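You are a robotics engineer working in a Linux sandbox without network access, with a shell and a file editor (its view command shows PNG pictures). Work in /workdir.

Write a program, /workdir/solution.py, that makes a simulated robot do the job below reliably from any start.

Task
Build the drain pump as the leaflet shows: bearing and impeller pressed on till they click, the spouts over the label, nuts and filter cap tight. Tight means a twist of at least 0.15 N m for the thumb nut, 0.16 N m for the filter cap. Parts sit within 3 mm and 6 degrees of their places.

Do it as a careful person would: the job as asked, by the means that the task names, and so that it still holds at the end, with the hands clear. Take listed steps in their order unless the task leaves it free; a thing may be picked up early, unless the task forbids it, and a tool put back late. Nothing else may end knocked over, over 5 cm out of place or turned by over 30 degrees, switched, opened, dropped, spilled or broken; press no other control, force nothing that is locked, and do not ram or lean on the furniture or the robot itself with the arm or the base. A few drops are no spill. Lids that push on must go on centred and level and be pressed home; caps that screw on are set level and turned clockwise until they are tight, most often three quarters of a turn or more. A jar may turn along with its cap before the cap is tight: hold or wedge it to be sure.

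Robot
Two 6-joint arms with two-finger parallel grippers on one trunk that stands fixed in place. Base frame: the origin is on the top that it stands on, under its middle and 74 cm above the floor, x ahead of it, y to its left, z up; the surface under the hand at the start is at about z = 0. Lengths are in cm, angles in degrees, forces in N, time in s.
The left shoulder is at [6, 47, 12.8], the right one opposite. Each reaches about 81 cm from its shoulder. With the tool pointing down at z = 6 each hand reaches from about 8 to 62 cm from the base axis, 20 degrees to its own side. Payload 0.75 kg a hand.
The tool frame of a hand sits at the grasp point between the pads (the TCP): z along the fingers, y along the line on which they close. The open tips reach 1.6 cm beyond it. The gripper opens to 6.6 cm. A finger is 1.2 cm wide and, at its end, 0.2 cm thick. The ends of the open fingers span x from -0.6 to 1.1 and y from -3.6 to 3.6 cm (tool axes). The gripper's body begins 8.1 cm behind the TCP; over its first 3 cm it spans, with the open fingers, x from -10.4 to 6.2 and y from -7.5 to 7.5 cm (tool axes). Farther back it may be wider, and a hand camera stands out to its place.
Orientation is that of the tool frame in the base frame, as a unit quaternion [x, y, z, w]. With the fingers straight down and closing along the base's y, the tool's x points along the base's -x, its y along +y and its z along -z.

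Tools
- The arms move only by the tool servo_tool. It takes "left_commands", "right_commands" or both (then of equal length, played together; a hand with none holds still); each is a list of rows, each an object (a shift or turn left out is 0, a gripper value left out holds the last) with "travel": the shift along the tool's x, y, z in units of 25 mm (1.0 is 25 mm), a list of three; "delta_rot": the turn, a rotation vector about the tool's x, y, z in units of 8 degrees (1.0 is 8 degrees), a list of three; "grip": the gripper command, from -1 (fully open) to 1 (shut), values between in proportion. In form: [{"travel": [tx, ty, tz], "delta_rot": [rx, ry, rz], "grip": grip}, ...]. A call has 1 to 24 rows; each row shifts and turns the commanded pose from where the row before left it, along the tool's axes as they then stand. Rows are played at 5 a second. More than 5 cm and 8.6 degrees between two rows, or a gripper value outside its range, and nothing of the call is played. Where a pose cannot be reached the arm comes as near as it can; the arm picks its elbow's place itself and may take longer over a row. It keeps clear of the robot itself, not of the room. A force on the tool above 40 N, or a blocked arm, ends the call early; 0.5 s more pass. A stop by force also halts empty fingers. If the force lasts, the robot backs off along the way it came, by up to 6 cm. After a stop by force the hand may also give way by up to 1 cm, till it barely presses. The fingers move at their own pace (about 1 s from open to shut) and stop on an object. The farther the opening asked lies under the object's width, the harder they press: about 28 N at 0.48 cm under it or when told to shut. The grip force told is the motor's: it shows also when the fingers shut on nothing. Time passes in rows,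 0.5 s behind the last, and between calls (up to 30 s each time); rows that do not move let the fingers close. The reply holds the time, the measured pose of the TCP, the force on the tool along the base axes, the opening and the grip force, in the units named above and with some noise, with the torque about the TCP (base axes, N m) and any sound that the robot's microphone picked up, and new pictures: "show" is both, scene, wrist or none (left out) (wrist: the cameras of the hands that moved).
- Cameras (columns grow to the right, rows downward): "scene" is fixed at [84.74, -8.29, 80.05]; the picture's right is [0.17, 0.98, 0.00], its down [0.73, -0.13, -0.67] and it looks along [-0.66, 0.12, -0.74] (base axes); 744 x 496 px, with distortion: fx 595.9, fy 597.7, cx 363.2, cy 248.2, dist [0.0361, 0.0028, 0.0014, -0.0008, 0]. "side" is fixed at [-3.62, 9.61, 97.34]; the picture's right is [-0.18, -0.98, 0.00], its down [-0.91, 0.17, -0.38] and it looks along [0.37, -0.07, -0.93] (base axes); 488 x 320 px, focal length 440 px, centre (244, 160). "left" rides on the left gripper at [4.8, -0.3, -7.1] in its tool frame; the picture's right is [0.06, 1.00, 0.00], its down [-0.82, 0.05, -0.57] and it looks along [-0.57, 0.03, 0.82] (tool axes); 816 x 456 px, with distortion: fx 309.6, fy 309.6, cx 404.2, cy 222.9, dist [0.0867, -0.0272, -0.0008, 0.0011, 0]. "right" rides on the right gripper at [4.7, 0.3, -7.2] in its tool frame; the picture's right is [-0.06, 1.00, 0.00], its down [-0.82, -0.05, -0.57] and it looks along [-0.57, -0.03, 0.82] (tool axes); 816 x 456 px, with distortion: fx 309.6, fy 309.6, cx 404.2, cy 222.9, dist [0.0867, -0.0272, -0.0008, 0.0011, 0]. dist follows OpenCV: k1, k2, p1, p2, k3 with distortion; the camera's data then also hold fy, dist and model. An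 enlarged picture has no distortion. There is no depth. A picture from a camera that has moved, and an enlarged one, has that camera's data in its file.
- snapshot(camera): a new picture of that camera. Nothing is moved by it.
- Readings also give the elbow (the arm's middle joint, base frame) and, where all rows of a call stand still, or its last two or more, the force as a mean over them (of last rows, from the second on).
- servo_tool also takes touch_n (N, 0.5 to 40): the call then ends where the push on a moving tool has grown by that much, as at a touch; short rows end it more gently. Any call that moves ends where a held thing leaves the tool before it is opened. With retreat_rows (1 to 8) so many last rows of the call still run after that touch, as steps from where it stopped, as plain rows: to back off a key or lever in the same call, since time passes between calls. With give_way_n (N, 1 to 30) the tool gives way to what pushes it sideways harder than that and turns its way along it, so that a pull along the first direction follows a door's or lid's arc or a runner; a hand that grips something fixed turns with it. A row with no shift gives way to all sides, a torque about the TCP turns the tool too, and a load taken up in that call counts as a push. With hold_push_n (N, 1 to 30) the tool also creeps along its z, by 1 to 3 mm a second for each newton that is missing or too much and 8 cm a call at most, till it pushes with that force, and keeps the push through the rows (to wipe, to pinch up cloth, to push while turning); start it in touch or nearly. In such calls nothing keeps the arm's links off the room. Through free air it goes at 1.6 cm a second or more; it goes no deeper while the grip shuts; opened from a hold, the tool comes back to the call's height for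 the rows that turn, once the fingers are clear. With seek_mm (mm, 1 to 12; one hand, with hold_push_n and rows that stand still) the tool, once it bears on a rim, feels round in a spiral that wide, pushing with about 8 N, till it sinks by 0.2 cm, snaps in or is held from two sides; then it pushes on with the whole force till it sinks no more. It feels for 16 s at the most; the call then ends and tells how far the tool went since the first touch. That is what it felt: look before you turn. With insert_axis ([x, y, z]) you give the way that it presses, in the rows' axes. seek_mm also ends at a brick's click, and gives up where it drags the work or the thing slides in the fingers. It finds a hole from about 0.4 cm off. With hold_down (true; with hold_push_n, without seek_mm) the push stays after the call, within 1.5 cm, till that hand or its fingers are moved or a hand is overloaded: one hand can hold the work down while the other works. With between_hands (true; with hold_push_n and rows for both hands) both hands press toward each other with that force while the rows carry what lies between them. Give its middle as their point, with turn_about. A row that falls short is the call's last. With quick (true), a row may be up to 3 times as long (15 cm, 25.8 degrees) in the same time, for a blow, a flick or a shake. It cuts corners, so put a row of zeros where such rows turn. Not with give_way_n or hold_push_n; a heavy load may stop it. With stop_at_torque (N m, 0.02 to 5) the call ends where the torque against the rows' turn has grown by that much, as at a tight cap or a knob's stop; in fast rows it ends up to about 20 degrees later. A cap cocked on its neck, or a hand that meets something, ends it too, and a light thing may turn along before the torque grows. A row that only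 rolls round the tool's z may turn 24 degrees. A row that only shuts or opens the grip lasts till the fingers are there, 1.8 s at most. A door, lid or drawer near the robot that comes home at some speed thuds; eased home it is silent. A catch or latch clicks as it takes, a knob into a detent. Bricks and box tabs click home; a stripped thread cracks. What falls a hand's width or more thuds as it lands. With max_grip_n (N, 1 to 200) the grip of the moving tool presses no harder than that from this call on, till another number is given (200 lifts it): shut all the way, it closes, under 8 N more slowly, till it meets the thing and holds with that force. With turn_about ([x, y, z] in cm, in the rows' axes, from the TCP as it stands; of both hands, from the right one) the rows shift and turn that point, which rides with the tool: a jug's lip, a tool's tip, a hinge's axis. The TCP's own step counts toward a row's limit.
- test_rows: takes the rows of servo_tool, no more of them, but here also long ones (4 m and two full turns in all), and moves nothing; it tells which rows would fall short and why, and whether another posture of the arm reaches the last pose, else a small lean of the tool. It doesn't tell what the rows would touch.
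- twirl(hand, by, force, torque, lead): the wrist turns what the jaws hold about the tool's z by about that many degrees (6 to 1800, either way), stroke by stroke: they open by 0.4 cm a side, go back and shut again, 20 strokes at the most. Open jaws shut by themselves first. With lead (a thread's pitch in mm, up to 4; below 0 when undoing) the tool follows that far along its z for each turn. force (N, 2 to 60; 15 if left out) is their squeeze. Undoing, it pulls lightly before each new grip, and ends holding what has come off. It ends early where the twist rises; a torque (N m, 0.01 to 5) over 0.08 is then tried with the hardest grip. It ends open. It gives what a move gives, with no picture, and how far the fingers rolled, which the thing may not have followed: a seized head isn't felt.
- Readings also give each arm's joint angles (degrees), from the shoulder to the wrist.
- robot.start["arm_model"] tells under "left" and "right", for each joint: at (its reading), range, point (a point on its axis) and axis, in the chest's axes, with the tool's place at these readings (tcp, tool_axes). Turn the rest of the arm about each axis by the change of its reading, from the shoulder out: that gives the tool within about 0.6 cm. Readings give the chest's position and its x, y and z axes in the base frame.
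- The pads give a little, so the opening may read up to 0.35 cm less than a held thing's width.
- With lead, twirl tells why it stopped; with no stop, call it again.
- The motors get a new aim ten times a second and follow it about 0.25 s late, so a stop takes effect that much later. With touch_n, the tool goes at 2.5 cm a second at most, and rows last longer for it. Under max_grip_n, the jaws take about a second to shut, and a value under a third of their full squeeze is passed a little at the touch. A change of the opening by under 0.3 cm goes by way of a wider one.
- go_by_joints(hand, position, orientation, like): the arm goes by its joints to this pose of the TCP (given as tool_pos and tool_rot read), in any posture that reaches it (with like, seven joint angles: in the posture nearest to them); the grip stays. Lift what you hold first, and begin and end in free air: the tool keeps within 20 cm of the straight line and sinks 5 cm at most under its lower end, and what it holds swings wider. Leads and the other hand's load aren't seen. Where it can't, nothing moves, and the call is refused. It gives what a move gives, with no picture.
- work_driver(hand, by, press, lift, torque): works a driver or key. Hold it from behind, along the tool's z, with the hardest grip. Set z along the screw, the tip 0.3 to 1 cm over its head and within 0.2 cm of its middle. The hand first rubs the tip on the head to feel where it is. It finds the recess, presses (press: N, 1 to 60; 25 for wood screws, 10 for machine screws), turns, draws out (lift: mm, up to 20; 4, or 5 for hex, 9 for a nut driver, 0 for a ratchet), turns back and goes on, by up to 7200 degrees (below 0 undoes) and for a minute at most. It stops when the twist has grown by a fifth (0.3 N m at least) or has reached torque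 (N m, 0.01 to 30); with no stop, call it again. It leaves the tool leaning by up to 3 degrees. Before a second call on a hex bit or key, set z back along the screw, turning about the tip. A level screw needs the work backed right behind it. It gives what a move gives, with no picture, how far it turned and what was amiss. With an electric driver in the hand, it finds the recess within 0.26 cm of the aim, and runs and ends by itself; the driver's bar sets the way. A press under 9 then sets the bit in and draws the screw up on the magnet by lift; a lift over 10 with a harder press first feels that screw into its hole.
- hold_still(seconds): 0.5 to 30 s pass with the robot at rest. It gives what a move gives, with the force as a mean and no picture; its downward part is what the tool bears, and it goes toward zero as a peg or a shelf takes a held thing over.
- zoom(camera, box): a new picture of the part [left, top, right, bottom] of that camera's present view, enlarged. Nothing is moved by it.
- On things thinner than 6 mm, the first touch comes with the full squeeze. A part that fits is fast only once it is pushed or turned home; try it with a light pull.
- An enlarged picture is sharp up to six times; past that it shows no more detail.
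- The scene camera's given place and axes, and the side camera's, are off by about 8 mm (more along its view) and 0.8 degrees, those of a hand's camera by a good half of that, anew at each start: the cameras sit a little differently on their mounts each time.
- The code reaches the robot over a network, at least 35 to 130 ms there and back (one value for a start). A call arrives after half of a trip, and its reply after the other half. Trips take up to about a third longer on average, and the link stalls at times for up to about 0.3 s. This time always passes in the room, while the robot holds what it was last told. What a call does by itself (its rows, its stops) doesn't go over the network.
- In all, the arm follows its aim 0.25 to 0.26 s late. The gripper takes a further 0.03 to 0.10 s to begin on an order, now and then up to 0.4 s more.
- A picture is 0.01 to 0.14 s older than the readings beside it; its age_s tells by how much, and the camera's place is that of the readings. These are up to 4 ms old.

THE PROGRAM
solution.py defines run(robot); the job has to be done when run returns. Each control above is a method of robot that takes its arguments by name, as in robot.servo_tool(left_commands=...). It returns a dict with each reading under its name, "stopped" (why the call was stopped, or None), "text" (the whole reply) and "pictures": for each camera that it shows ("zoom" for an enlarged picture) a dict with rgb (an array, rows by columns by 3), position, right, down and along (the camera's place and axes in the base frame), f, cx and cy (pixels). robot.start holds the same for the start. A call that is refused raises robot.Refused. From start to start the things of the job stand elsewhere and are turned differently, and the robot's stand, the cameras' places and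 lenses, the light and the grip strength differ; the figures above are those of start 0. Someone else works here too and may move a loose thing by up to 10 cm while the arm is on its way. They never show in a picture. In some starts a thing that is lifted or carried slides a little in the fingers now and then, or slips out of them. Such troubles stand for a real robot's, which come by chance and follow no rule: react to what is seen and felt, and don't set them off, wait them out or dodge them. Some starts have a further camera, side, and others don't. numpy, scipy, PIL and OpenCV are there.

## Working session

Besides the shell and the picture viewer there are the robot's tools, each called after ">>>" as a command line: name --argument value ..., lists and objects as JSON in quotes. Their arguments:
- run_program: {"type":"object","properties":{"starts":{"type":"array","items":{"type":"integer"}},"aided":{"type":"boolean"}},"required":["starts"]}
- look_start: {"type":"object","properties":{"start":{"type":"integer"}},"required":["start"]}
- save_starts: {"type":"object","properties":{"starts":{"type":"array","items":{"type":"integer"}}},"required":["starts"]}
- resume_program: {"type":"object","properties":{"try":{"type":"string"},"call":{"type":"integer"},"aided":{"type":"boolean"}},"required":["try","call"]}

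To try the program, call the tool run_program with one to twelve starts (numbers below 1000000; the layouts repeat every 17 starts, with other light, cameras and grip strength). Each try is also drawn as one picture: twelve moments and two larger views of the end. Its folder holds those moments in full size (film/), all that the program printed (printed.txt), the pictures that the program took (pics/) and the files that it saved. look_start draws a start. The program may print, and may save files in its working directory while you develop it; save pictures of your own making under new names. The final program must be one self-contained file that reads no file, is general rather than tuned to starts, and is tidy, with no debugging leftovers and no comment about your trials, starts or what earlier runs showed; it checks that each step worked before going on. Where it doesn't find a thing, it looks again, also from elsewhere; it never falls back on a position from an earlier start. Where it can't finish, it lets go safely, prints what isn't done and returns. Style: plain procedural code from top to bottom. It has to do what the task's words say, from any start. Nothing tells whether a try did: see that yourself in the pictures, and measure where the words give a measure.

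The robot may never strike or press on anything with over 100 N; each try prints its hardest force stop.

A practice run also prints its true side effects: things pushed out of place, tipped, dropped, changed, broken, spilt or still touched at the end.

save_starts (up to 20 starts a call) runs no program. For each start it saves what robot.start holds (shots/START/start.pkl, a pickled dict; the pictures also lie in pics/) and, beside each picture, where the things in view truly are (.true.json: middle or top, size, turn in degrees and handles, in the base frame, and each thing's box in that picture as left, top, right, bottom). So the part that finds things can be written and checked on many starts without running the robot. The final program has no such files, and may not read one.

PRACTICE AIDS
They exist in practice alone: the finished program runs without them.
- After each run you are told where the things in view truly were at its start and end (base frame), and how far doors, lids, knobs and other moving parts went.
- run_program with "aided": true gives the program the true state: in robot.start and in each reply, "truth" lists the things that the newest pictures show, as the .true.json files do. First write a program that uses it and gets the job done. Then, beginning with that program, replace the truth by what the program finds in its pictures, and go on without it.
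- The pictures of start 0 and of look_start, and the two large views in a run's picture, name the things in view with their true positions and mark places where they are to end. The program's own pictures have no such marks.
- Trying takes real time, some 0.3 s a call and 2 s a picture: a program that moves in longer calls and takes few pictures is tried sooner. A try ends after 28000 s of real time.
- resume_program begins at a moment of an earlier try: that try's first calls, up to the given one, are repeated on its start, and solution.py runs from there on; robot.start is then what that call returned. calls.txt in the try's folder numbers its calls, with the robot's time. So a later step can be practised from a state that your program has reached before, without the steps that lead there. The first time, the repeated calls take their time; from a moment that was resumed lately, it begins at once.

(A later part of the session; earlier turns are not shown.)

```bash
cd /workdir && cat src/f_see.py src/g_room.py
```

```text
# ---------------------------------------------------------------- measuring parts and calibrating the arms on them

BOARD_TOP = 0.9
BOARD_EDGE = 21.0
ARM_ERRORS = np.r_[1.5, 0.7, 0.7, 3.5, 2.5, 3.0, [0.5] * 3, np.radians([0.45] * 3)]


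def eye_of(arm, read_joints):
    """The camera's true pose, and the twist (point, turn, shift) that each of the arm's errors gives it."""
    tool, axes = chain(arm, read_joints + arm['errors'][:6])
    eye = tool @ nudged(arm['mount'], arm['errors'][6:])
    twists = [(point, np.radians(axis), np.zeros(3)) for point, axis in axes]
    twists += [(eye[:3, 3], np.zeros(3), axis) for axis in tool[:3, :3].T]
    twists += [(eye[:3, 3], axis, np.zeros(3)) for axis in tool[:3, :3].T]
    return tool, eye, np.array(twists)


def error_slopes(twists, place):
    """How a thing seen at this place moves with each of the arm's errors."""
    return np.c_[np.cross(twists[:, 1], place - twists[:, 0]) + twists[:, 2], twists[:, 1]].T


def move_mark(part, pose, doubt):
    """Starts a new landmark for a part that has been found, or may have moved, within doubt (cm) of a pose."""
    level = part['kind'] != 'ring' and pose[0, 3] > BOARD_EDGE and tilt(pose) < 8 and pose[2, 3] < BOARD_TOP + 2
    part['mark'], part['seat'] = {'kind': part['kind'], 'pose': pose, 'doubt': doubt, 'level': level, 'column': None}, None


def lose(part, place):
    """Forgets where a part is, but for a place at which to begin the search."""
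    part['mark'], part['seat'], part['hint'] = None, None, place[:2]


def located(part):
    return (part if part['seat'] is None else part['job']['motor'])['mark'] is not None


def pose_of(part):
    return part['mark']['pose'] if part['seat'] is None else pose_of(part['job']['motor']) @ part['seat']


def points_of(part):
    return apply(pose_of(part), part['model']['points'][::3])


def distance(a, b):
    """The distance of two poses along the board."""
    return np.linalg.norm(a[:2, 3] - b[:2, 3])


def adjust(job):
    """Finds the arms' errors and the landmarks' poses that agree best with all sightings."""
    arms, marks = job['arms'], job['marks']
    size = 24 + 6 * len(marks)
    for round_ in range(5):
        normal, pull = np.zeros((size, size)), np.zeros(size)
        terms = [(np.arange(12) + 12 * k, np.eye(12), arm['errors'], np.diag(ARM_ERRORS ** -2.0), np.inf)
                 for k, arm in enumerate(arms)]
        for mark in marks:
            pose, columns = mark['pose'], np.arange(6) + mark['column']
            terms.append((columns, np.eye(6), np.zeros(6), np.linalg.inv(spread(30, 30, 60, 60)), np.inf))
            if mark['level']:
                miss = np.r_[pose[2, 3] - BOARD_TOP, np.cross(UP, pose[:3, 2])[:2]]
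                terms.append((columns[2:5], np.eye(3), miss, np.diag([300.0, 1e5, 1e5]), 4.0 if round_ else 400.0))
        for arm, joints, mark, seen, information in job['sightings']:
            tool, eye, twists = eye_of(arm, joints)
            slopes, axes = error_slopes(twists, (eye @ seen)[:3, 3]), np.kron(np.eye(2), eye[:3, :3])
            columns = np.arange(12) + 12 * (arm is arms[1])
            if mark is None:
                columns, slopes, miss = columns[6:], slopes[:, 6:], step_between(tool, eye @ seen)
            else:
                columns, slopes = np.r_[columns, np.arange(6) + mark['column']], np.c_[slopes, -np.eye(6)]
                miss = step_between(mark['pose'], eye @ seen)
            terms.append((columns, slopes, miss, axes @ information @ axes.T, 12.0 if round_ else 1000.0))
        for columns, slopes, miss, information, tolerance in terms:
            weighted = slopes.T @ information / (1 + miss @ information @ miss / tolerance)
            normal[np.ix_(columns, columns)] += weighted @ slopes
            pull[columns] -= weighted @ miss
        step = np.linalg.solve(normal, pull)
        for k, arm in enumerate(arms):
            arm['errors'] = arm['errors'] + step[12 * k:12 * k + 12]
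        for mark in marks:
            mark['pose'] = nudged(mark['pose'], step[mark['column']:mark['column'] + 6])
    job['covariance'] = np.linalg.inv(normal)


def note_sighting(arm, view, mark, fit):
    """Adds a fit of a landmark (or, with no mark, of the arm's own fingers) to the sightings."""
    job = arm['job']
    if mark is not None and mark['column'] is None:
        mark['column'], mark['pose'] = 24 + 6 * len(job['marks']), fit['pose']
        job['marks'].append(mark)
    ray = fit['pose'][:3, 3] - view['pose'][:3, 3]
    large = mark is None or mark['kind'] in ('motor', 'housing')
    noise = spread(0.03, 0.03, 0.25, 0.2) if large else spread(0.04, 0.04, 1, 1)
    noise[:3, :3] += (0.006 if large else 0.015) ** 2 * np.outer(ray, ray)
    information = np.linalg.inv(np.linalg.inv(fit['information'] + 1e-3 * np.eye(6)) + noise)
    axes = np.kron(np.eye(2), view['pose'][:3, :3])
    job['sightings'].append((arm, view['joints'], mark, inverse(view['pose']) @ fit['pose'], axes.T @ information @ axes))
    adjust(job)


def doubt_about(arm, mark):
    """Covariance of where the arm's camera will find a landmark."""
    job = arm['job']
    slopes = error_slopes(eye_of(arm, joints_of(arm) - arm['errors'][:6])[2], mark['pose'][:3, 3])
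    columns = np.arange(12) + 12 * (arm is job['arms'][1])
    own = spread(0.15, 0.15, 0.7, 0.7)
    if mark['column'] is None:
        own = spread(mark['doubt'], 0.15 if mark['level'] else 0.5, 0.7 if mark['level'] else 8, 5)
    else:
        columns, slopes = np.r_[columns, np.arange(6) + mark['column']], np.c_[slopes, -np.eye(6)]
    return own + slopes @ job['covariance'][np.ix_(columns, columns)] @ slopes.T


def hand_view(arm, picture):
    """A picture of the hand's camera, with the calibrated pose of the camera and the fingers as a screen."""
    view = make_view(picture)
    view['joints'] = solve_joints(arm, view['pose'] @ inverse(arm['mount']))
    view['tool'], view['pose'], _ = eye_of(arm, view['joints'])
    view['screens'] = [(finger_screen(reading(arm, 'finger_gap')), view['tool'])]
    return view


def zoom_on(job, camera, lens, points, margin):
    """An enlarged picture of the points with a margin (cm) round them."""
    plain = (np.clip(project(lens, points), 0, lens['size']) - lens['centre']) / lens['f']
    squares = (plain ** 2).sum(axis=1, keepdims=True)
    pixels = lens['centre'] + lens['f'] * plain * (1 + lens['bulge'][0] * squares + lens['bulge'][1] * squares ** 2)
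    border = margin * lens['f'] / np.linalg.norm(points.mean(axis=0) - lens['pose'][:3, 3])
    low, high = np.maximum(pixels.min(axis=0) - border, 0), np.minimum(pixels.max(axis=0) + border, lens['size'])
    half = lens['size'] * np.clip(((high - low) / lens['size']).max(), 1 / 5, 0.9) / 2
    middle = np.clip((low + high) / 2, half, lens['size'] - half)
    frame = [int(round(value)) for value in (*(middle - half), *(middle + half))]
    return call(job, 'zoom', camera=camera, box=frame)['pictures']['zoom']


def hand_lens(arm, tool):
    """The hand camera's data with the tool at a pose."""
    return arm['lens'] | {'pose': tool @ nudged(arm['mount'], arm['errors'][6:])}


def close_up(arm, points, margin):
    return hand_view(arm, zoom_on(arm['job'], arm['name'], hand_lens(arm, tool_pose(arm)), points, margin))


def calibrate_fingers(arm):
    """Finds the camera's place on the hand from where it shows the fingers."""
    for gap in (2.4, 5.5):
        model = finger_outline(set_gap(arm, gap))
        view = close_up(arm, apply(tool_pose(arm), [TIP + (0, 3.6, 0), TIP - (0, 3.6, 0)]), 1.8)
        view['screens'] = []
        fit = search(model, [view['tool'] @ shift(z=z) for z in (0, -0.6, 0.6)], spread(0.6, 0.6, 0.6, 0.6), view, 1.6)
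        trace('fingers', view, [(model, fit['pose'])], fit)  # DEV
        if fit['score'] > 0.6:
            note_sighting(arm, view, None, fit)


def resting_parts(job):
    return [part for part in job['parts'] if located(part) and all(arm['held'] is not part for arm in job['arms'])]


def screens_near(job, part):
    """The models and poses of the other things that may hide some of a part."""
    screens = [(arm['held']['model'], tool_pose(arm) @ arm['hold']) for arm in job['arms'] if arm['held']]
    return screens + [(other['model'], pose_of(other)) for other in resting_parts(job)
                      if other is not part and distance(pose_of(other), pose_of(part)) < 14]


def nearest_twin(kind, pose, reference):
    """Of the poses in which a part looks the same, the one turned least from the reference."""
    angle = heading(pose[:3, :3].T @ reference[:3, 0])
    return pose @ turn('z', angle - (wrapped(angle, SYMMETRY[kind]) if SYMMETRY[kind] else 0))


def leaning(model, pose, angle):
    """A pose of a model, and the same leant about its middle in six directions."""
    middle = shift(*middle_of(model))
    return [pose] + [pose @ middle @ turn('z', way) @ turn('y', angle) @ turn('z', -way) @ inverse(middle)
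                     for way in range(0, 360, 60)]


def look(arm, part, least=0.42):
    """Measures a part from where the hand stands; tells whether it was found near where it was expected."""
    kind, mark, model = part['kind'], part['mark'], part['model']
    covariance, screens = doubt_about(arm, mark), screens_near(arm['job'], part)
    slack = float(np.clip(2.8 * np.sqrt(np.linalg.eigvalsh(covariance[:3, :3])[-1]), 0.6, 8))
    unsure = np.degrees(np.sqrt(covariance[3, 3] + covariance[4, 4])) > 3
    spins = [0]
    if mark['column'] is None and SYMMETRY[kind] and mark['doubt'] > 0.5:
        spins = np.arange(-15, 15.1, 5 / mark['doubt']) * mark['doubt'] if SYMMETRY[kind] == 360 else range(0, SYMMETRY[kind], 10)
    guesses = [mark['pose'] @ turn('z', spin) for spin in spins] + (leaning(model, mark['pose'], 7) if unsure else [])
    view = close_up(arm, points_of(part), 0.7 * slack + 0.3)
    fits = [fit for fit in matches(model, guesses, covariance, view, slack, screens)
            if slack < 2.5 or has_colour(kind, fit['pose'], view)]
    if fits and (slack > 2.5 or unsure):
        trace('rough ' + kind, view, [(model, fits[0]['pose'])], fits[0], mark['pose'])  # DEV
        view = close_up(arm, apply(fits[0]['pose'], model['points']), 0.8)
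        fits = matches(model, leaning(model, fits[0]['pose'], 4)[:7 if unsure else 1], covariance, view, 0.8, screens)
    trace(kind, view, [(model, fit['pose']) for fit in fits[:1]], *((fits[0], mark['pose']) if fits else ()))  # DEV
    if not fits or fits[0]['score'] < least or fits[0]['count'] < 60:
        return False
    fit = fits[0] | {'pose': nearest_twin(kind, fits[0]['pose'], mark['pose'])}
    if mark['column'] is not None and distance(fit['pose'], mark['pose']) > slack:
        move_mark(part, fit['pose'], 0.3)
    note_sighting(arm, view, part['mark'], fit)
    return True


def look_afresh(arm, part, doubts=(0.3, 2.0)):
    """Measures a part that may have shifted, ever more widely; a part that isn't there counts as lost."""
    for doubt in doubts:
        move_mark(part, pose_of(part), doubt)
        if look(arm, part):
            return True
    lose(part, pose_of(part)[:3, 3])
    return False


def look_at_held(arm):
    """Measures how the part sits in the fingers; tells whether it was found there."""
    model = arm['held']['model']
    view = close_up(arm, apply(tool_pose(arm) @ arm['hold'], model['points']), 0.7)
    for slack, angles in ((0.5, (0, -5, 5)), (0.95, range(-24, 25, 6))):
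        guesses = [view['tool'] @ shift(*TIP) @ turn('y', angle) @ shift(*-TIP) @ arm['hold'] for angle in angles]
        fit = search(model, guesses, spread(0.3, 0.3, 4, 4), view, slack)
        trace('held ' + arm['held']['kind'], view, [(model, fit['pose'])], fit, view['tool'] @ arm['hold'])  # DEV
        if fit['score'] > 0.4 and fit['count'] > 40:
            arm['hold'] = inverse(view['tool']) @ fit['pose']
            return True
    return False


def look_at_fitted(arm, part, doubt=0.08):
    """Measures a part on the pump near its seat; gives its pose in the seat's frame, or None."""
    kind, model = part['kind'], part['model']
    expected, screens = pose_of(part), screens_near(arm['job'], part)
    view = close_up(arm, apply(expected, model['points']), 1.6)
    spins = range(0, SYMMETRY[kind], 15) if 0 < SYMMETRY[kind] < 360 else [0]
    near = [expected @ shift(z=rise) @ turn('z', spin) for rise in (0, 0.6, 1.4) for spin in spins]
    far = [pose for rise in (0.3, 1.6, 4) for spin in spins
           for pose in leaning(model, expected @ shift(z=rise) @ turn('z', spin), 8)]
    for guesses, covariance, slack in ((near, spread(doubt, 0.6, 2, 6), 0.7), (far, spread(0.3, 0.8, 6, 6), 0.95)):
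        fit = search(model, guesses, covariance, view, slack, screens)
        trace('fitted ' + kind, view, [(model, fit['pose'])], fit, expected)  # DEV
        if fit['score'] > 0.45 and fit['count'] > 25:
            return inverse(expected) @ fit['pose']
    return None


# ---------------------------------------------------------------- keeping clear of things

TRUNK = np.array([(5.5 * np.cos(a), 5.5 * np.sin(a), z) for a in np.radians(np.arange(-90, 91, 15)) for z in range(0, 46, 2)])
LEAFLET_FOOT, LEAFLET_FACE = np.array([48.0, 0.0, BOARD_TOP]), unit([-1, 0, 0.73])
HAND_BODY = [box((2, 6.8), (-2, 2), (-10, -5.8)), box((-4, 3.2), (-8, 8), (-10.8, -7.4)),
             box((-11, -3), (-2.8, 2.8), (-14.2, -8.6)), box((-4.6, 4.6), (-4.6, 4.6), (-25, -10))]


def hand_blocks(gap, model=None, hold=None):
    """Convex blocks round the hand and the part that it holds, in the tool frame."""
    blocks = HAND_BODY + [block(finger_corners(gap, side, 0) + finger_corners(gap, side, 6.3)) for side in (-1, 1)]
    blocks.append(box((-2.9, 2.4), (-gap / 2 - 3.2, gap / 2 + 3.2), (-8, -4.5)))
    if model is not None:
        blocks.append(box(*np.c_[model['points'].min(axis=0), model['points'].max(axis=0)], hold))
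    return blocks


def obstacles(job, *spared):
    """Points on the trunk and on all resting parts but the spared ones."""
    parts = [part for part in resting_parts(job) if all(part is not other for other in spared)]
    return np.vstack([TRUNK] + [points_of(part) for part in parts])


def clearance(blocks, pose, points):
    """About how far the blocks stay from the points and from the leaflet."""
    local = apply(inverse(pose), points[np.linalg.norm(points - pose[:3, 3], axis=1) < 28])
    corners = apply(pose, np.vstack([piece['corners'] for piece in blocks]))
    return min(((corners - LEAFLET_FOOT) @ LEAFLET_FACE).min() + 1.0,
               *((local @ piece['planes'][:, :3].T + piece['planes'][:, 3]).max(axis=1).min(initial=9) for piece in blocks))


def lowest(blocks, pose):
    return apply(pose, np.vstack([piece['corners'] for piece in blocks]))[:, 2].min()


def strain(arm, pose, blocks, points, floor=BOARD_TOP):
    """How awkward a pose of the tool is; infinite where it can't be taken."""
    if not reaches(arm, pose) or lowest(blocks, pose) < floor - 0.25:
        return np.inf
    room, joints = clearance(blocks, pose, points), solve_joints(arm, pose)
    if room < 0.05:
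        return np.inf
    return (1 / min(room + 0.3, 2.0) + (joints[5] / 150) ** 2 + (joints[3] / 70) ** 2 + (max(45 - joints[2], 0) / 15) ** 2
            + (max(30 - joints[4], 0) / 15) ** 2)


def within_reach(arm, pose):
    """The pose drawn toward the middle of the arm's range until the arm reaches it."""
    outward = (pose[:3, 3] - arm['shoulder']) * (1, 1, 0)
    for distance in np.arange(0, 16, 0.5) * np.sign(38 - np.linalg.norm(outward)):
        if reaches(arm, shift(*unit(outward) * distance) @ pose):
            return shift(*unit(outward) * distance) @ pose
    return pose


def travel(arm, goal, **options):
    """Goes up, across and down to a pose, as high as the things on the way call for."""
    start, points = tool_pose(arm), obstacles(arm['job'])
    gap = max(reading(arm, 'finger_gap'), options.get('gap', 0))
    blocks = hand_blocks(gap, arm['held'] and arm['held']['model'], arm['hold'])
    for height in np.arange(5, 27, 1.0):
        up, over = (within_reach(arm, shift(z=max(height - pose[2, 3], 0)) @ pose) for pose in (start, goal))
        crossing = [chain(arm, joints)[0] for joints in path_through(arm, [over], 1.5, solve_joints(arm, up))]
        wanted = min(1.2, *(clearance(blocks, pose, TRUNK) - 0.3 for pose in (up, over)))
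        if all(lowest(blocks, pose) > BOARD_TOP + 2.2 and clearance(blocks, pose, points) > wanted for pose in crossing):
            break
    stops = [pose for pose, end in ((up, start), (over, goal)) if np.linalg.norm(pose[:3, 3] - end[:3, 3]) > 0.3]
    return move(arm, *stops, within_reach(arm, goal), rest=1, **options)


def park(arm):
    """Takes the hand to its own side, clear of the work and of the other hand."""
    if abs(tool_pose(arm)[1, 3]) < 38 or tool_pose(arm)[2, 3] < 15:
        travel(arm, shift(32, np.copysign(44, arm['shoulder'][1]), 22) @ DOWN, pace=4.5)


def make_way(arm):
    for other in arm['job']['arms']:
        if other is not arm:
            park(other)
```

```bash
cd /workdir && cat src/h_find.py src/i_hand.py
```

```text
# ---------------------------------------------------------------- finding the parts

KIT = ('motor', 'housing', 'cap', 'ring', 'filter', 'impeller', 'bearing', 'collar', 'rotor', 'nut', 'nut', 'nut')
SURE = {'motor': 0.45, 'housing': 0.5, 'filter': 0.48, 'impeller': 0.48, 'nut': 0.62}


def stances(kind, place, tipped):
    """The poses in which a part may rest at a place: standing, or else leaning off the board's edge or fallen over."""
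    spins = [turn('z', spin) for spin in range(0, SYMMETRY[kind] or 1, 6 if SYMMETRY[kind] == 360 else 15)]
    if not tipped:
        return [shift(*place, BOARD_TOP + 0.7 * (kind == 'ring')) @ spin for spin in spins]
    if SYMMETRY[kind] == 360:
        return [shift(*place, 0.7) @ turn('y', -9) @ spin for spin in spins]
    turns = [turn('z', way) @ turn('y', angle) for angle, step in ((20, 45), (40, 30), (62, 24), (90, 20), (180, 360))
             for way in range(0, 360, step)]
    poses = [lean @ spin @ shift(*-middle_of(MODELS[kind])) for lean in turns for spin in spins[::3]]
    return [shift(*place, 0.5 - apply(pose, MODELS[kind]['points'])[:, 2].min()) @ pose for pose in poses]


def girth(part):
    return np.hypot(*part['model']['points'][:, :2].T).mean()


def plausible(part, fit, view):
    """Whether a fit lies on the board, has the part's colour and isn't where another part is."""
    middle = fit['pose'] @ shift(*middle_of(part['model']))
    bottom = apply(fit['pose'], part['model']['points'])[:, 2].min()
    return (7 < middle[0, 3] < 52 and abs(bottom - BOARD_TOP) < 2.2 and has_colour(part['kind'], fit['pose'], view)
            and all(distance(middle, pose_of(other)) > 0.9 * (girth(part) + girth(other)) for other in resting_parts(part['job'])))


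def recognise(job, views, slack, doubt, tipped=False):
    """Looks for the missing parts within slack (cm) of the places that the (view, place) pairs show."""
    for kind in dict.fromkeys(KIT):
        parts = [part for part in job['parts'] if part['kind'] == kind and part['mark'] is None and part['seat'] is None]
        if not parts or tipped and kind == 'collar':
            continue
        fits, covariance = [], spread(5, 0.5, 10, 10) if tipped else spread(5, 0.3, 2, 5)
        for view, place in views:
            found = matches(parts[0]['model'], stances(kind, place, tipped), covariance, view, slack, (), 3 + 3 * tipped, 0.08)
            fits += [(fit, view) for fit in found if fit['score'] > SURE.get(kind, 0.55) - 0.1 and fit['count'] > 100]
            if sum(fit['score'] > 0.65 and plausible(parts[0], fit, view) for fit, view in fits) > 9 * (kind == 'nut'):
                break
        for fit, view in sorted(fits, key=lambda entry: -entry[0]['score']):
            if parts and plausible(parts[0], fit, view):
                trace('found ' + kind, view, [(parts[0]['model'], fit['pose'])], fit)  # DEV
                move_mark(parts[0], fit['pose'], doubt)
                parts.pop(0)['checked'] = False


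def patch_of_board(place, half, heights=(0, 7)):
    return np.array([(place[0] + x, place[1] + y, z) for x in (-half, 0, half) for y in (-half, 0, half) for z in heights])


def scan_scene(job):
    """Looks for the missing parts in enlarged pictures of the fixed camera."""
    places = [(x, y) for y in (0, -20, 20, -40, 40) for x in (38, 18)]
    views = [(make_view(zoom_on(job, 'scene', job['scene'], patch_of_board(place, 10), 2)), place) for place in places]
    recognise(job, views, 12, 1.0)


def share_seen(arm, tool, points):
    """The share of the points that the hand's camera has in plain view from a pose of the tool."""
    lens = hand_lens(arm, tool)
    eye, middle = lens['pose'][:3, 3], shift(*points.mean(axis=0))
    screens = [(finger_screen(reading(arm, 'finger_gap') if arm['held'] else 6.6), tool)]
    screens += [(arm['held']['model'], tool @ arm['hold'])] if arm['held'] else []
    screens += [(part['model'], pose_of(part)) for part in resting_parts(arm['job'])
                if SYMMETRY[part['kind']] >= 180 and 2.5 < distance(pose_of(part), middle) < 14]
    seen = in_view(lens, points, 8) & (unit(eye - points)[:, 2] > 0.55)
    for screen, place in screens:
        seen &= ~hides(screen, apply(inverse(place), eye), apply(inverse(place), points))
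    return seen.mean()


def visit(job, points, arm=None):
    """Takes a hand to a new vantage from which its camera shows the points; gives that arm."""
    middle = points.mean(axis=0)
    arm = arm or min(job['arms'], key=lambda arm: np.linalg.norm(middle - arm['shoulder']) + 12 * bool(arm['held'])
                     + 0.2 * np.linalg.norm(middle - tool_pose(arm)[:3, 3]))
    make_way(arm)
    blocks, others, start = hand_blocks(6.6, arm['held'] and arm['held']['model'], arm['hold']), obstacles(job), tool_pose(arm)
    poses = [shift(*middle[:2], 17 + 0.3 * middle[2]) @ turn('z', way) @ shift(x=-back) @ DOWN
             for way in range(0, 360, 20) for back in (12, 7)]
    costs = [strain(arm, pose, blocks, others) + distance(pose, start) / 80 + 2 * (distance(pose, start) < 5) for pose in poses]
    best = min(np.argsort(costs)[:12], key=lambda k: costs[k] - 4 * share_seen(arm, poses[k], points))
    travel(arm, poses[best], **{} if arm['held'] else {'gap': 6.6})
    return arm


def check_finds(job):
    """Looks closely at each newly found part, and forgets those that prove to be something else."""
    for part in job['parts']:
        if located(part) and not part['checked'] and part['kind'] != 'collar':
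            arm = visit(job, points_of(part))
            for other in resting_parts(job):
                if other['seat'] is None and (other is part or share_seen(arm, tool_pose(arm), points_of(other)) > 0.85):
                    other['checked'] |= look(arm, other, SURE.get(other['kind'], 0.55))
            part['checked'] = part['checked'] or look(arm, part, SURE.get(part['kind'], 0.55))
            if not part['checked']:
                lose(part, pose_of(part)[:3, 3])


def find(job, wanted):
    """Searches the board for those of the wanted parts that are missing; tells whether all are located."""
    if not all(map(located, wanted)):
        scan_scene(job)
    check_finds(job)
    places = [np.array([x, y]) for x in (13, 23, 33, 43) for y in range(-45, 46, 10)]
    while places and not all(map(located, wanted)):
        hint = next(part['hint'] for part in wanted if not located(part))
        places.sort(key=lambda place: np.linalg.norm(place - hint))
        arm = visit(job, patch_of_board(places[0], 5, [2]))
        shown = [k == 0 or share_seen(arm, tool_pose(arm), patch_of_board(place, 5, [2])) > 0.85 for k, place in enumerate(places)]
        views = [(close_up(arm, patch_of_board(place, 5), 1.5), place) for place, show in zip(places, shown) if show]
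        for view, place in views: trace('cell %d %d' % tuple(place), view, [])  # DEV
        places = [place for place, show in zip(places, shown) if not show]
        for tipped in (False, True):
            recognise(job, views, 6.5, 0.4, tipped)
            for part in job['parts']:
                if located(part) and not part['checked']:
                    part['checked'] = look(arm, part, SURE.get(part['kind'], 0.55))
                    if not part['checked'] and not tipped and part['kind'] != 'collar':
                        lose(part, pose_of(part)[:3, 3])
        check_finds(job)
    return all(map(located, wanted))


# ---------------------------------------------------------------- picking parts up and putting them down

ANY_TURN = range(0, 360, 15)


def make_grip(height, depth, width, opening, turns=ANY_TURN):
    """The fingers meet a part at a height on its axis, where it is so wide, and reach past that by depth."""
    return {'height': height, 'depth': depth, 'width': width, 'opening': opening, 'turns': turns}


GRIPS = {'motor': make_grip(5.1, 0.35, 5.4, 6.6, range(30, 360, 60)),
         'rotor': make_grip(5.6, 0.4, 0.6, 2.5),
         'bearing': make_grip(0.8, 0.3, 2.75, 4.2),
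         'impeller': make_grip(1.0, 0.4, 1.55, 3.2, range(45, 360, 90)),
         'ring': make_grip(0.25, 0.3, 6.2, 6.6),
         'housing': make_grip(6.5, 0.5, 5.0, 6.6, [side + extra for side in (90, 270) for extra in range(-30, 31, 15)]),
         'nut': make_grip(1.0, 0.35, 2.18, 3.8),
         'filter': make_grip(4.5, 0.4, 0.48, 2.5, (0, 180)),
         'cap': make_grip(1.8, 0.5, 5.8, 6.6)}
SIDE_GRIPS = {'rotor': make_grip(2.6, 0.6, 1.9, 3.6), 'filter': make_grip(2.7, 0.8, 3.8, 5.6, range(0, 360, 10))}


def grasp_pose(grip, spin, lean):
    """The tool's pose in the part's frame."""
    return shift(z=grip['height']) @ turn('z', spin) @ DOWN @ turn('y', lean) @ shift(-TIP[0], 0, grip['depth'] - TIP[2])


def grasps(part, leans, grip):
    """The ways to take a part as (strain, arm, grip, pose of the tool on the part), the easiest first."""
    job, options = part['job'], []
    points, blocks = obstacles(job, part), hand_blocks(grip['opening'])
    floor = min(BOARD_TOP, points_of(part)[:, 2].min() + 0.1)
    for lean in leans:
        for spin in grip['turns']:
            grasp = grasp_pose(grip, spin, lean)
            pose = pose_of(part) @ grasp
            if tilt(pose) > 125 and abs(pose[2, 1]) < 0.35:
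                extra = (lean / 30) ** 2 + ((180 - tilt(pose)) / 30) ** 2 + 4 * abs(pose[2, 1])
                options += [(strain(arm, pose, blocks, points, floor) + extra, arm, grip, grasp) for arm in job['arms']
                            if reaches(arm, shift(z=2.5) @ pose) and strain(arm, pose @ shift(z=-2.5), blocks, points) < np.inf]
    return sorted((option for option in options if option[0] < np.inf), key=lambda option: option[0])


def height_over(arm, pose):
    return tool_pose(arm)[2, 3] - pose[2, 3]


def thread_in(arm, point, mouth, goal):
    """Lines a point of the tool up with a narrow place, the mouth, and goes through it toward the goal (both tool poses)."""
    move(arm, shift(z=0.6) @ mouth, pace=1.2, rest=1)
    settle(arm, shift(z=0.6) @ mouth)
    target = apply(mouth, point)
    trim(arm, point, target, 0.07)
    tell(arm, 'trimmed %s' % target)  # DEV
    path = [lowered(arm, joints_of(arm), point, target[2] + rise) for rise in (0.2, -0.1, -0.3)]
    drive(arm, path + path_through(arm, [goal], 0.5, path[-1]), rest=1)


def descend(arm, goal):
    """Goes straight to a pose and corrects what the joints' friction leaves over, unless something is in the way."""
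    move(arm, goal, pace=1.0, rest=1)
    if height_over(arm, goal) < 0.6:
        settle(arm, goal, 0.2, 2)


def holds(arm, width):
    return max(width - 0.45, 0.15) < reading(arm, 'finger_gap') < width + 0.25


def still_holds(arm):
    """Whether the part is still in the fingers; one that isn't counts as lost."""
    if arm['held'] and reading(arm, 'finger_gap') < 0.15:
        lose(arm['held'], tool_pose(arm)[:3, 3])
        arm['held'] = None
    return bool(arm['held'])


def back_off(arm, length):
    move(arm, within_reach(arm, tool_pose(arm) @ shift(z=-length)), pace=1.2, rest=1)


def pick_up(part, arm, grip, grasp):
    """Takes a part and lifts it; tells whether it is in the fingers."""
    make_way(arm)
    planned = pose_of(part) @ grasp
    travel(arm, planned @ shift(z=-4.5), gap=grip['opening'])
    if not look(arm, part) and not look_afresh(arm, part, [2.0]):
        return False
    goal = pose_of(part) @ grasp
    if distance(goal, planned) > 1.5 or np.linalg.norm(step_between(planned, goal)[3:]) > 0.2:
        return False
    if grip['opening'] - grip['width'] < 1:
        top = min(part['model']['points'][:, 2].max() - grip['height'], 1.0) + grip['depth']
        thread_in(arm, TIP, goal @ shift(z=-top), goal)
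    else:
        move(arm, goal @ shift(z=-2), pace=1.5)
        descend(arm, goal)
    tell(arm, 'down %s' % apply(goal, TIP)); truth(arm['job'], part['kind'])  # DEV
    set_gap(arm, 0)
    tell(arm, 'shut')  # DEV
    if not holds(arm, grip['width']):
        set_gap(arm, grip['opening'])
        back_off(arm, 4)
        look_afresh(arm, part)
        return False
    arm['held'], arm['hold'] = part, inverse(tool_pose(arm)) @ pose_of(part)
    arm['hold'][1, 3] -= apply(arm['hold'], (0, 0, grip['height']))[1]
    move(arm, within_reach(arm, shift(z=3) @ tool_pose(arm)), pace=1.5, rest=1)
    return still_holds(arm)


def let_go(arm, length=3.5):
    """Opens the fingers while easing off any push, and draws them back."""
    drive(arm, [joints_of(arm)], gap=reading(arm, 'finger_gap') + 0.9, rest=2)
    arm['held'] = None
    back_off(arm, length)


def set_down_pose(arm, part, hold, spots):
    """The tool's pose that best stands a held part on one of the spots, or lays it there if it is upside down."""
    points, blocks = obstacles(arm['job'], part), hand_blocks(GRIPS[part['kind']]['opening'])
    upright = hold[2, 2] < 0.5
    for angle in (0, 12, -12, 22, -22) if upright else (80, -80):
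        for spot in spots:
            poses = []
            for spin in [0] if part['kind'] == 'motor' else range(0, 360, 20):
                pose = spot @ turn('z', spin) @ inverse(hold) @ turn('y', angle)
                poses.append(shift(z=BOARD_TOP - apply(pose @ hold, part['model']['points'])[:, 2].min()) @ pose)
            costs = [strain(arm, pose, blocks, points) + strain(arm, shift(z=3) @ pose, blocks, points) for pose in poses]
            if min(costs) < np.inf:
                return poses[int(np.argmin(costs))]
    return None


def set_down(arm, spots):
    """Puts the held part down on one of the spots."""
    part = arm['held']
    look_at_held(arm)
    goal = set_down_pose(arm, part, arm['hold'], spots)
    if goal is None:
        goal = tool_pose(arm)
    travel(arm, shift(z=2.5) @ goal)
    if not still_holds(arm):
        return
    look_at_held(arm)
    bottom = apply(goal @ arm['hold'], part['model']['points'])[:, 2].min()
    goal = shift(z=BOARD_TOP - bottom - 0.1) @ goal
    move(arm, goal, pace=0.8, rest=1)
    if height_over(arm, goal) > 0.3:
        move(arm, goal, rest=1)
    tell(arm, 'set down')  # DEV
    pose = tool_pose(arm) @ arm['hold']
    move_mark(part, swung(shift(z=BOARD_TOP - pose[2, 3]) @ pose, pose[:3, 2], UP) if tilt(pose) < 45 else pose, 0.5)
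    let_go(arm, 4.5)
    look_afresh(arm, part, (0.5, 2.0))


def free_spots(part, site):
    """Places on the board where a part is clear of the others and of the pump's site, the best first."""
    job, radius = part['job'], np.hypot(*part['model']['points'][:, :2].T).max()
    points, options = np.vstack([obstacles(job, part), job['rack']]), []
    for spot in (shift(x, y, BOARD_TOP) for x in np.arange(22.5, 41, 2.5) for y in np.arange(-37.5, 38, 2.5)):
        room = min(np.linalg.norm(points[:, :2] - spot[:2, 3], axis=1).min(), distance(spot, site) - 11) - radius
        reach = min(np.linalg.norm(spot[:2, 3] - arm['shoulder'][:2]) for arm in job['arms'])
        if room > 1.5 and reach < 52:
            options.append((8 / min(room, 7) + distance(spot, pose_of(part)) / 25, spot))
    return [spot for _, spot in sorted(options, key=lambda option: option[0])]


def relocate(part, spots):
    """Takes a part in whatever way there is and stands it on one of the spots."""
    fallen = tilt(pose_of(part)) > 45
    grip = SIDE_GRIPS.get(part['kind'], GRIPS[part['kind']]) if fallen else GRIPS[part['kind']]
    leans = (0, -10, 10) if SYMMETRY[part['kind']] == 360 else range(-150, 151, 10)
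    options = grasps(part, leans, grip) or grasps(part, leans, SIDE_GRIPS.get(part['kind'], grip))
    for _, arm, grip, grasp in options[:16]:
        if set_down_pose(arm, part, inverse(grasp), spots[:3] + spots[3:60:6]) is not None:
            log('RELOCATE', part['kind'], arm['name'], _, 'lean', 180 - tilt(grasp), 'tool tilt', 180 - tilt(pose_of(part) @ grasp))  # DEV
            if pick_up(part, arm, grip, grasp):
                set_down(arm, spots[:3] + spots[3:60:6])
            return
    raise RuntimeError(f"there is no way to take the {part['kind']}")
```

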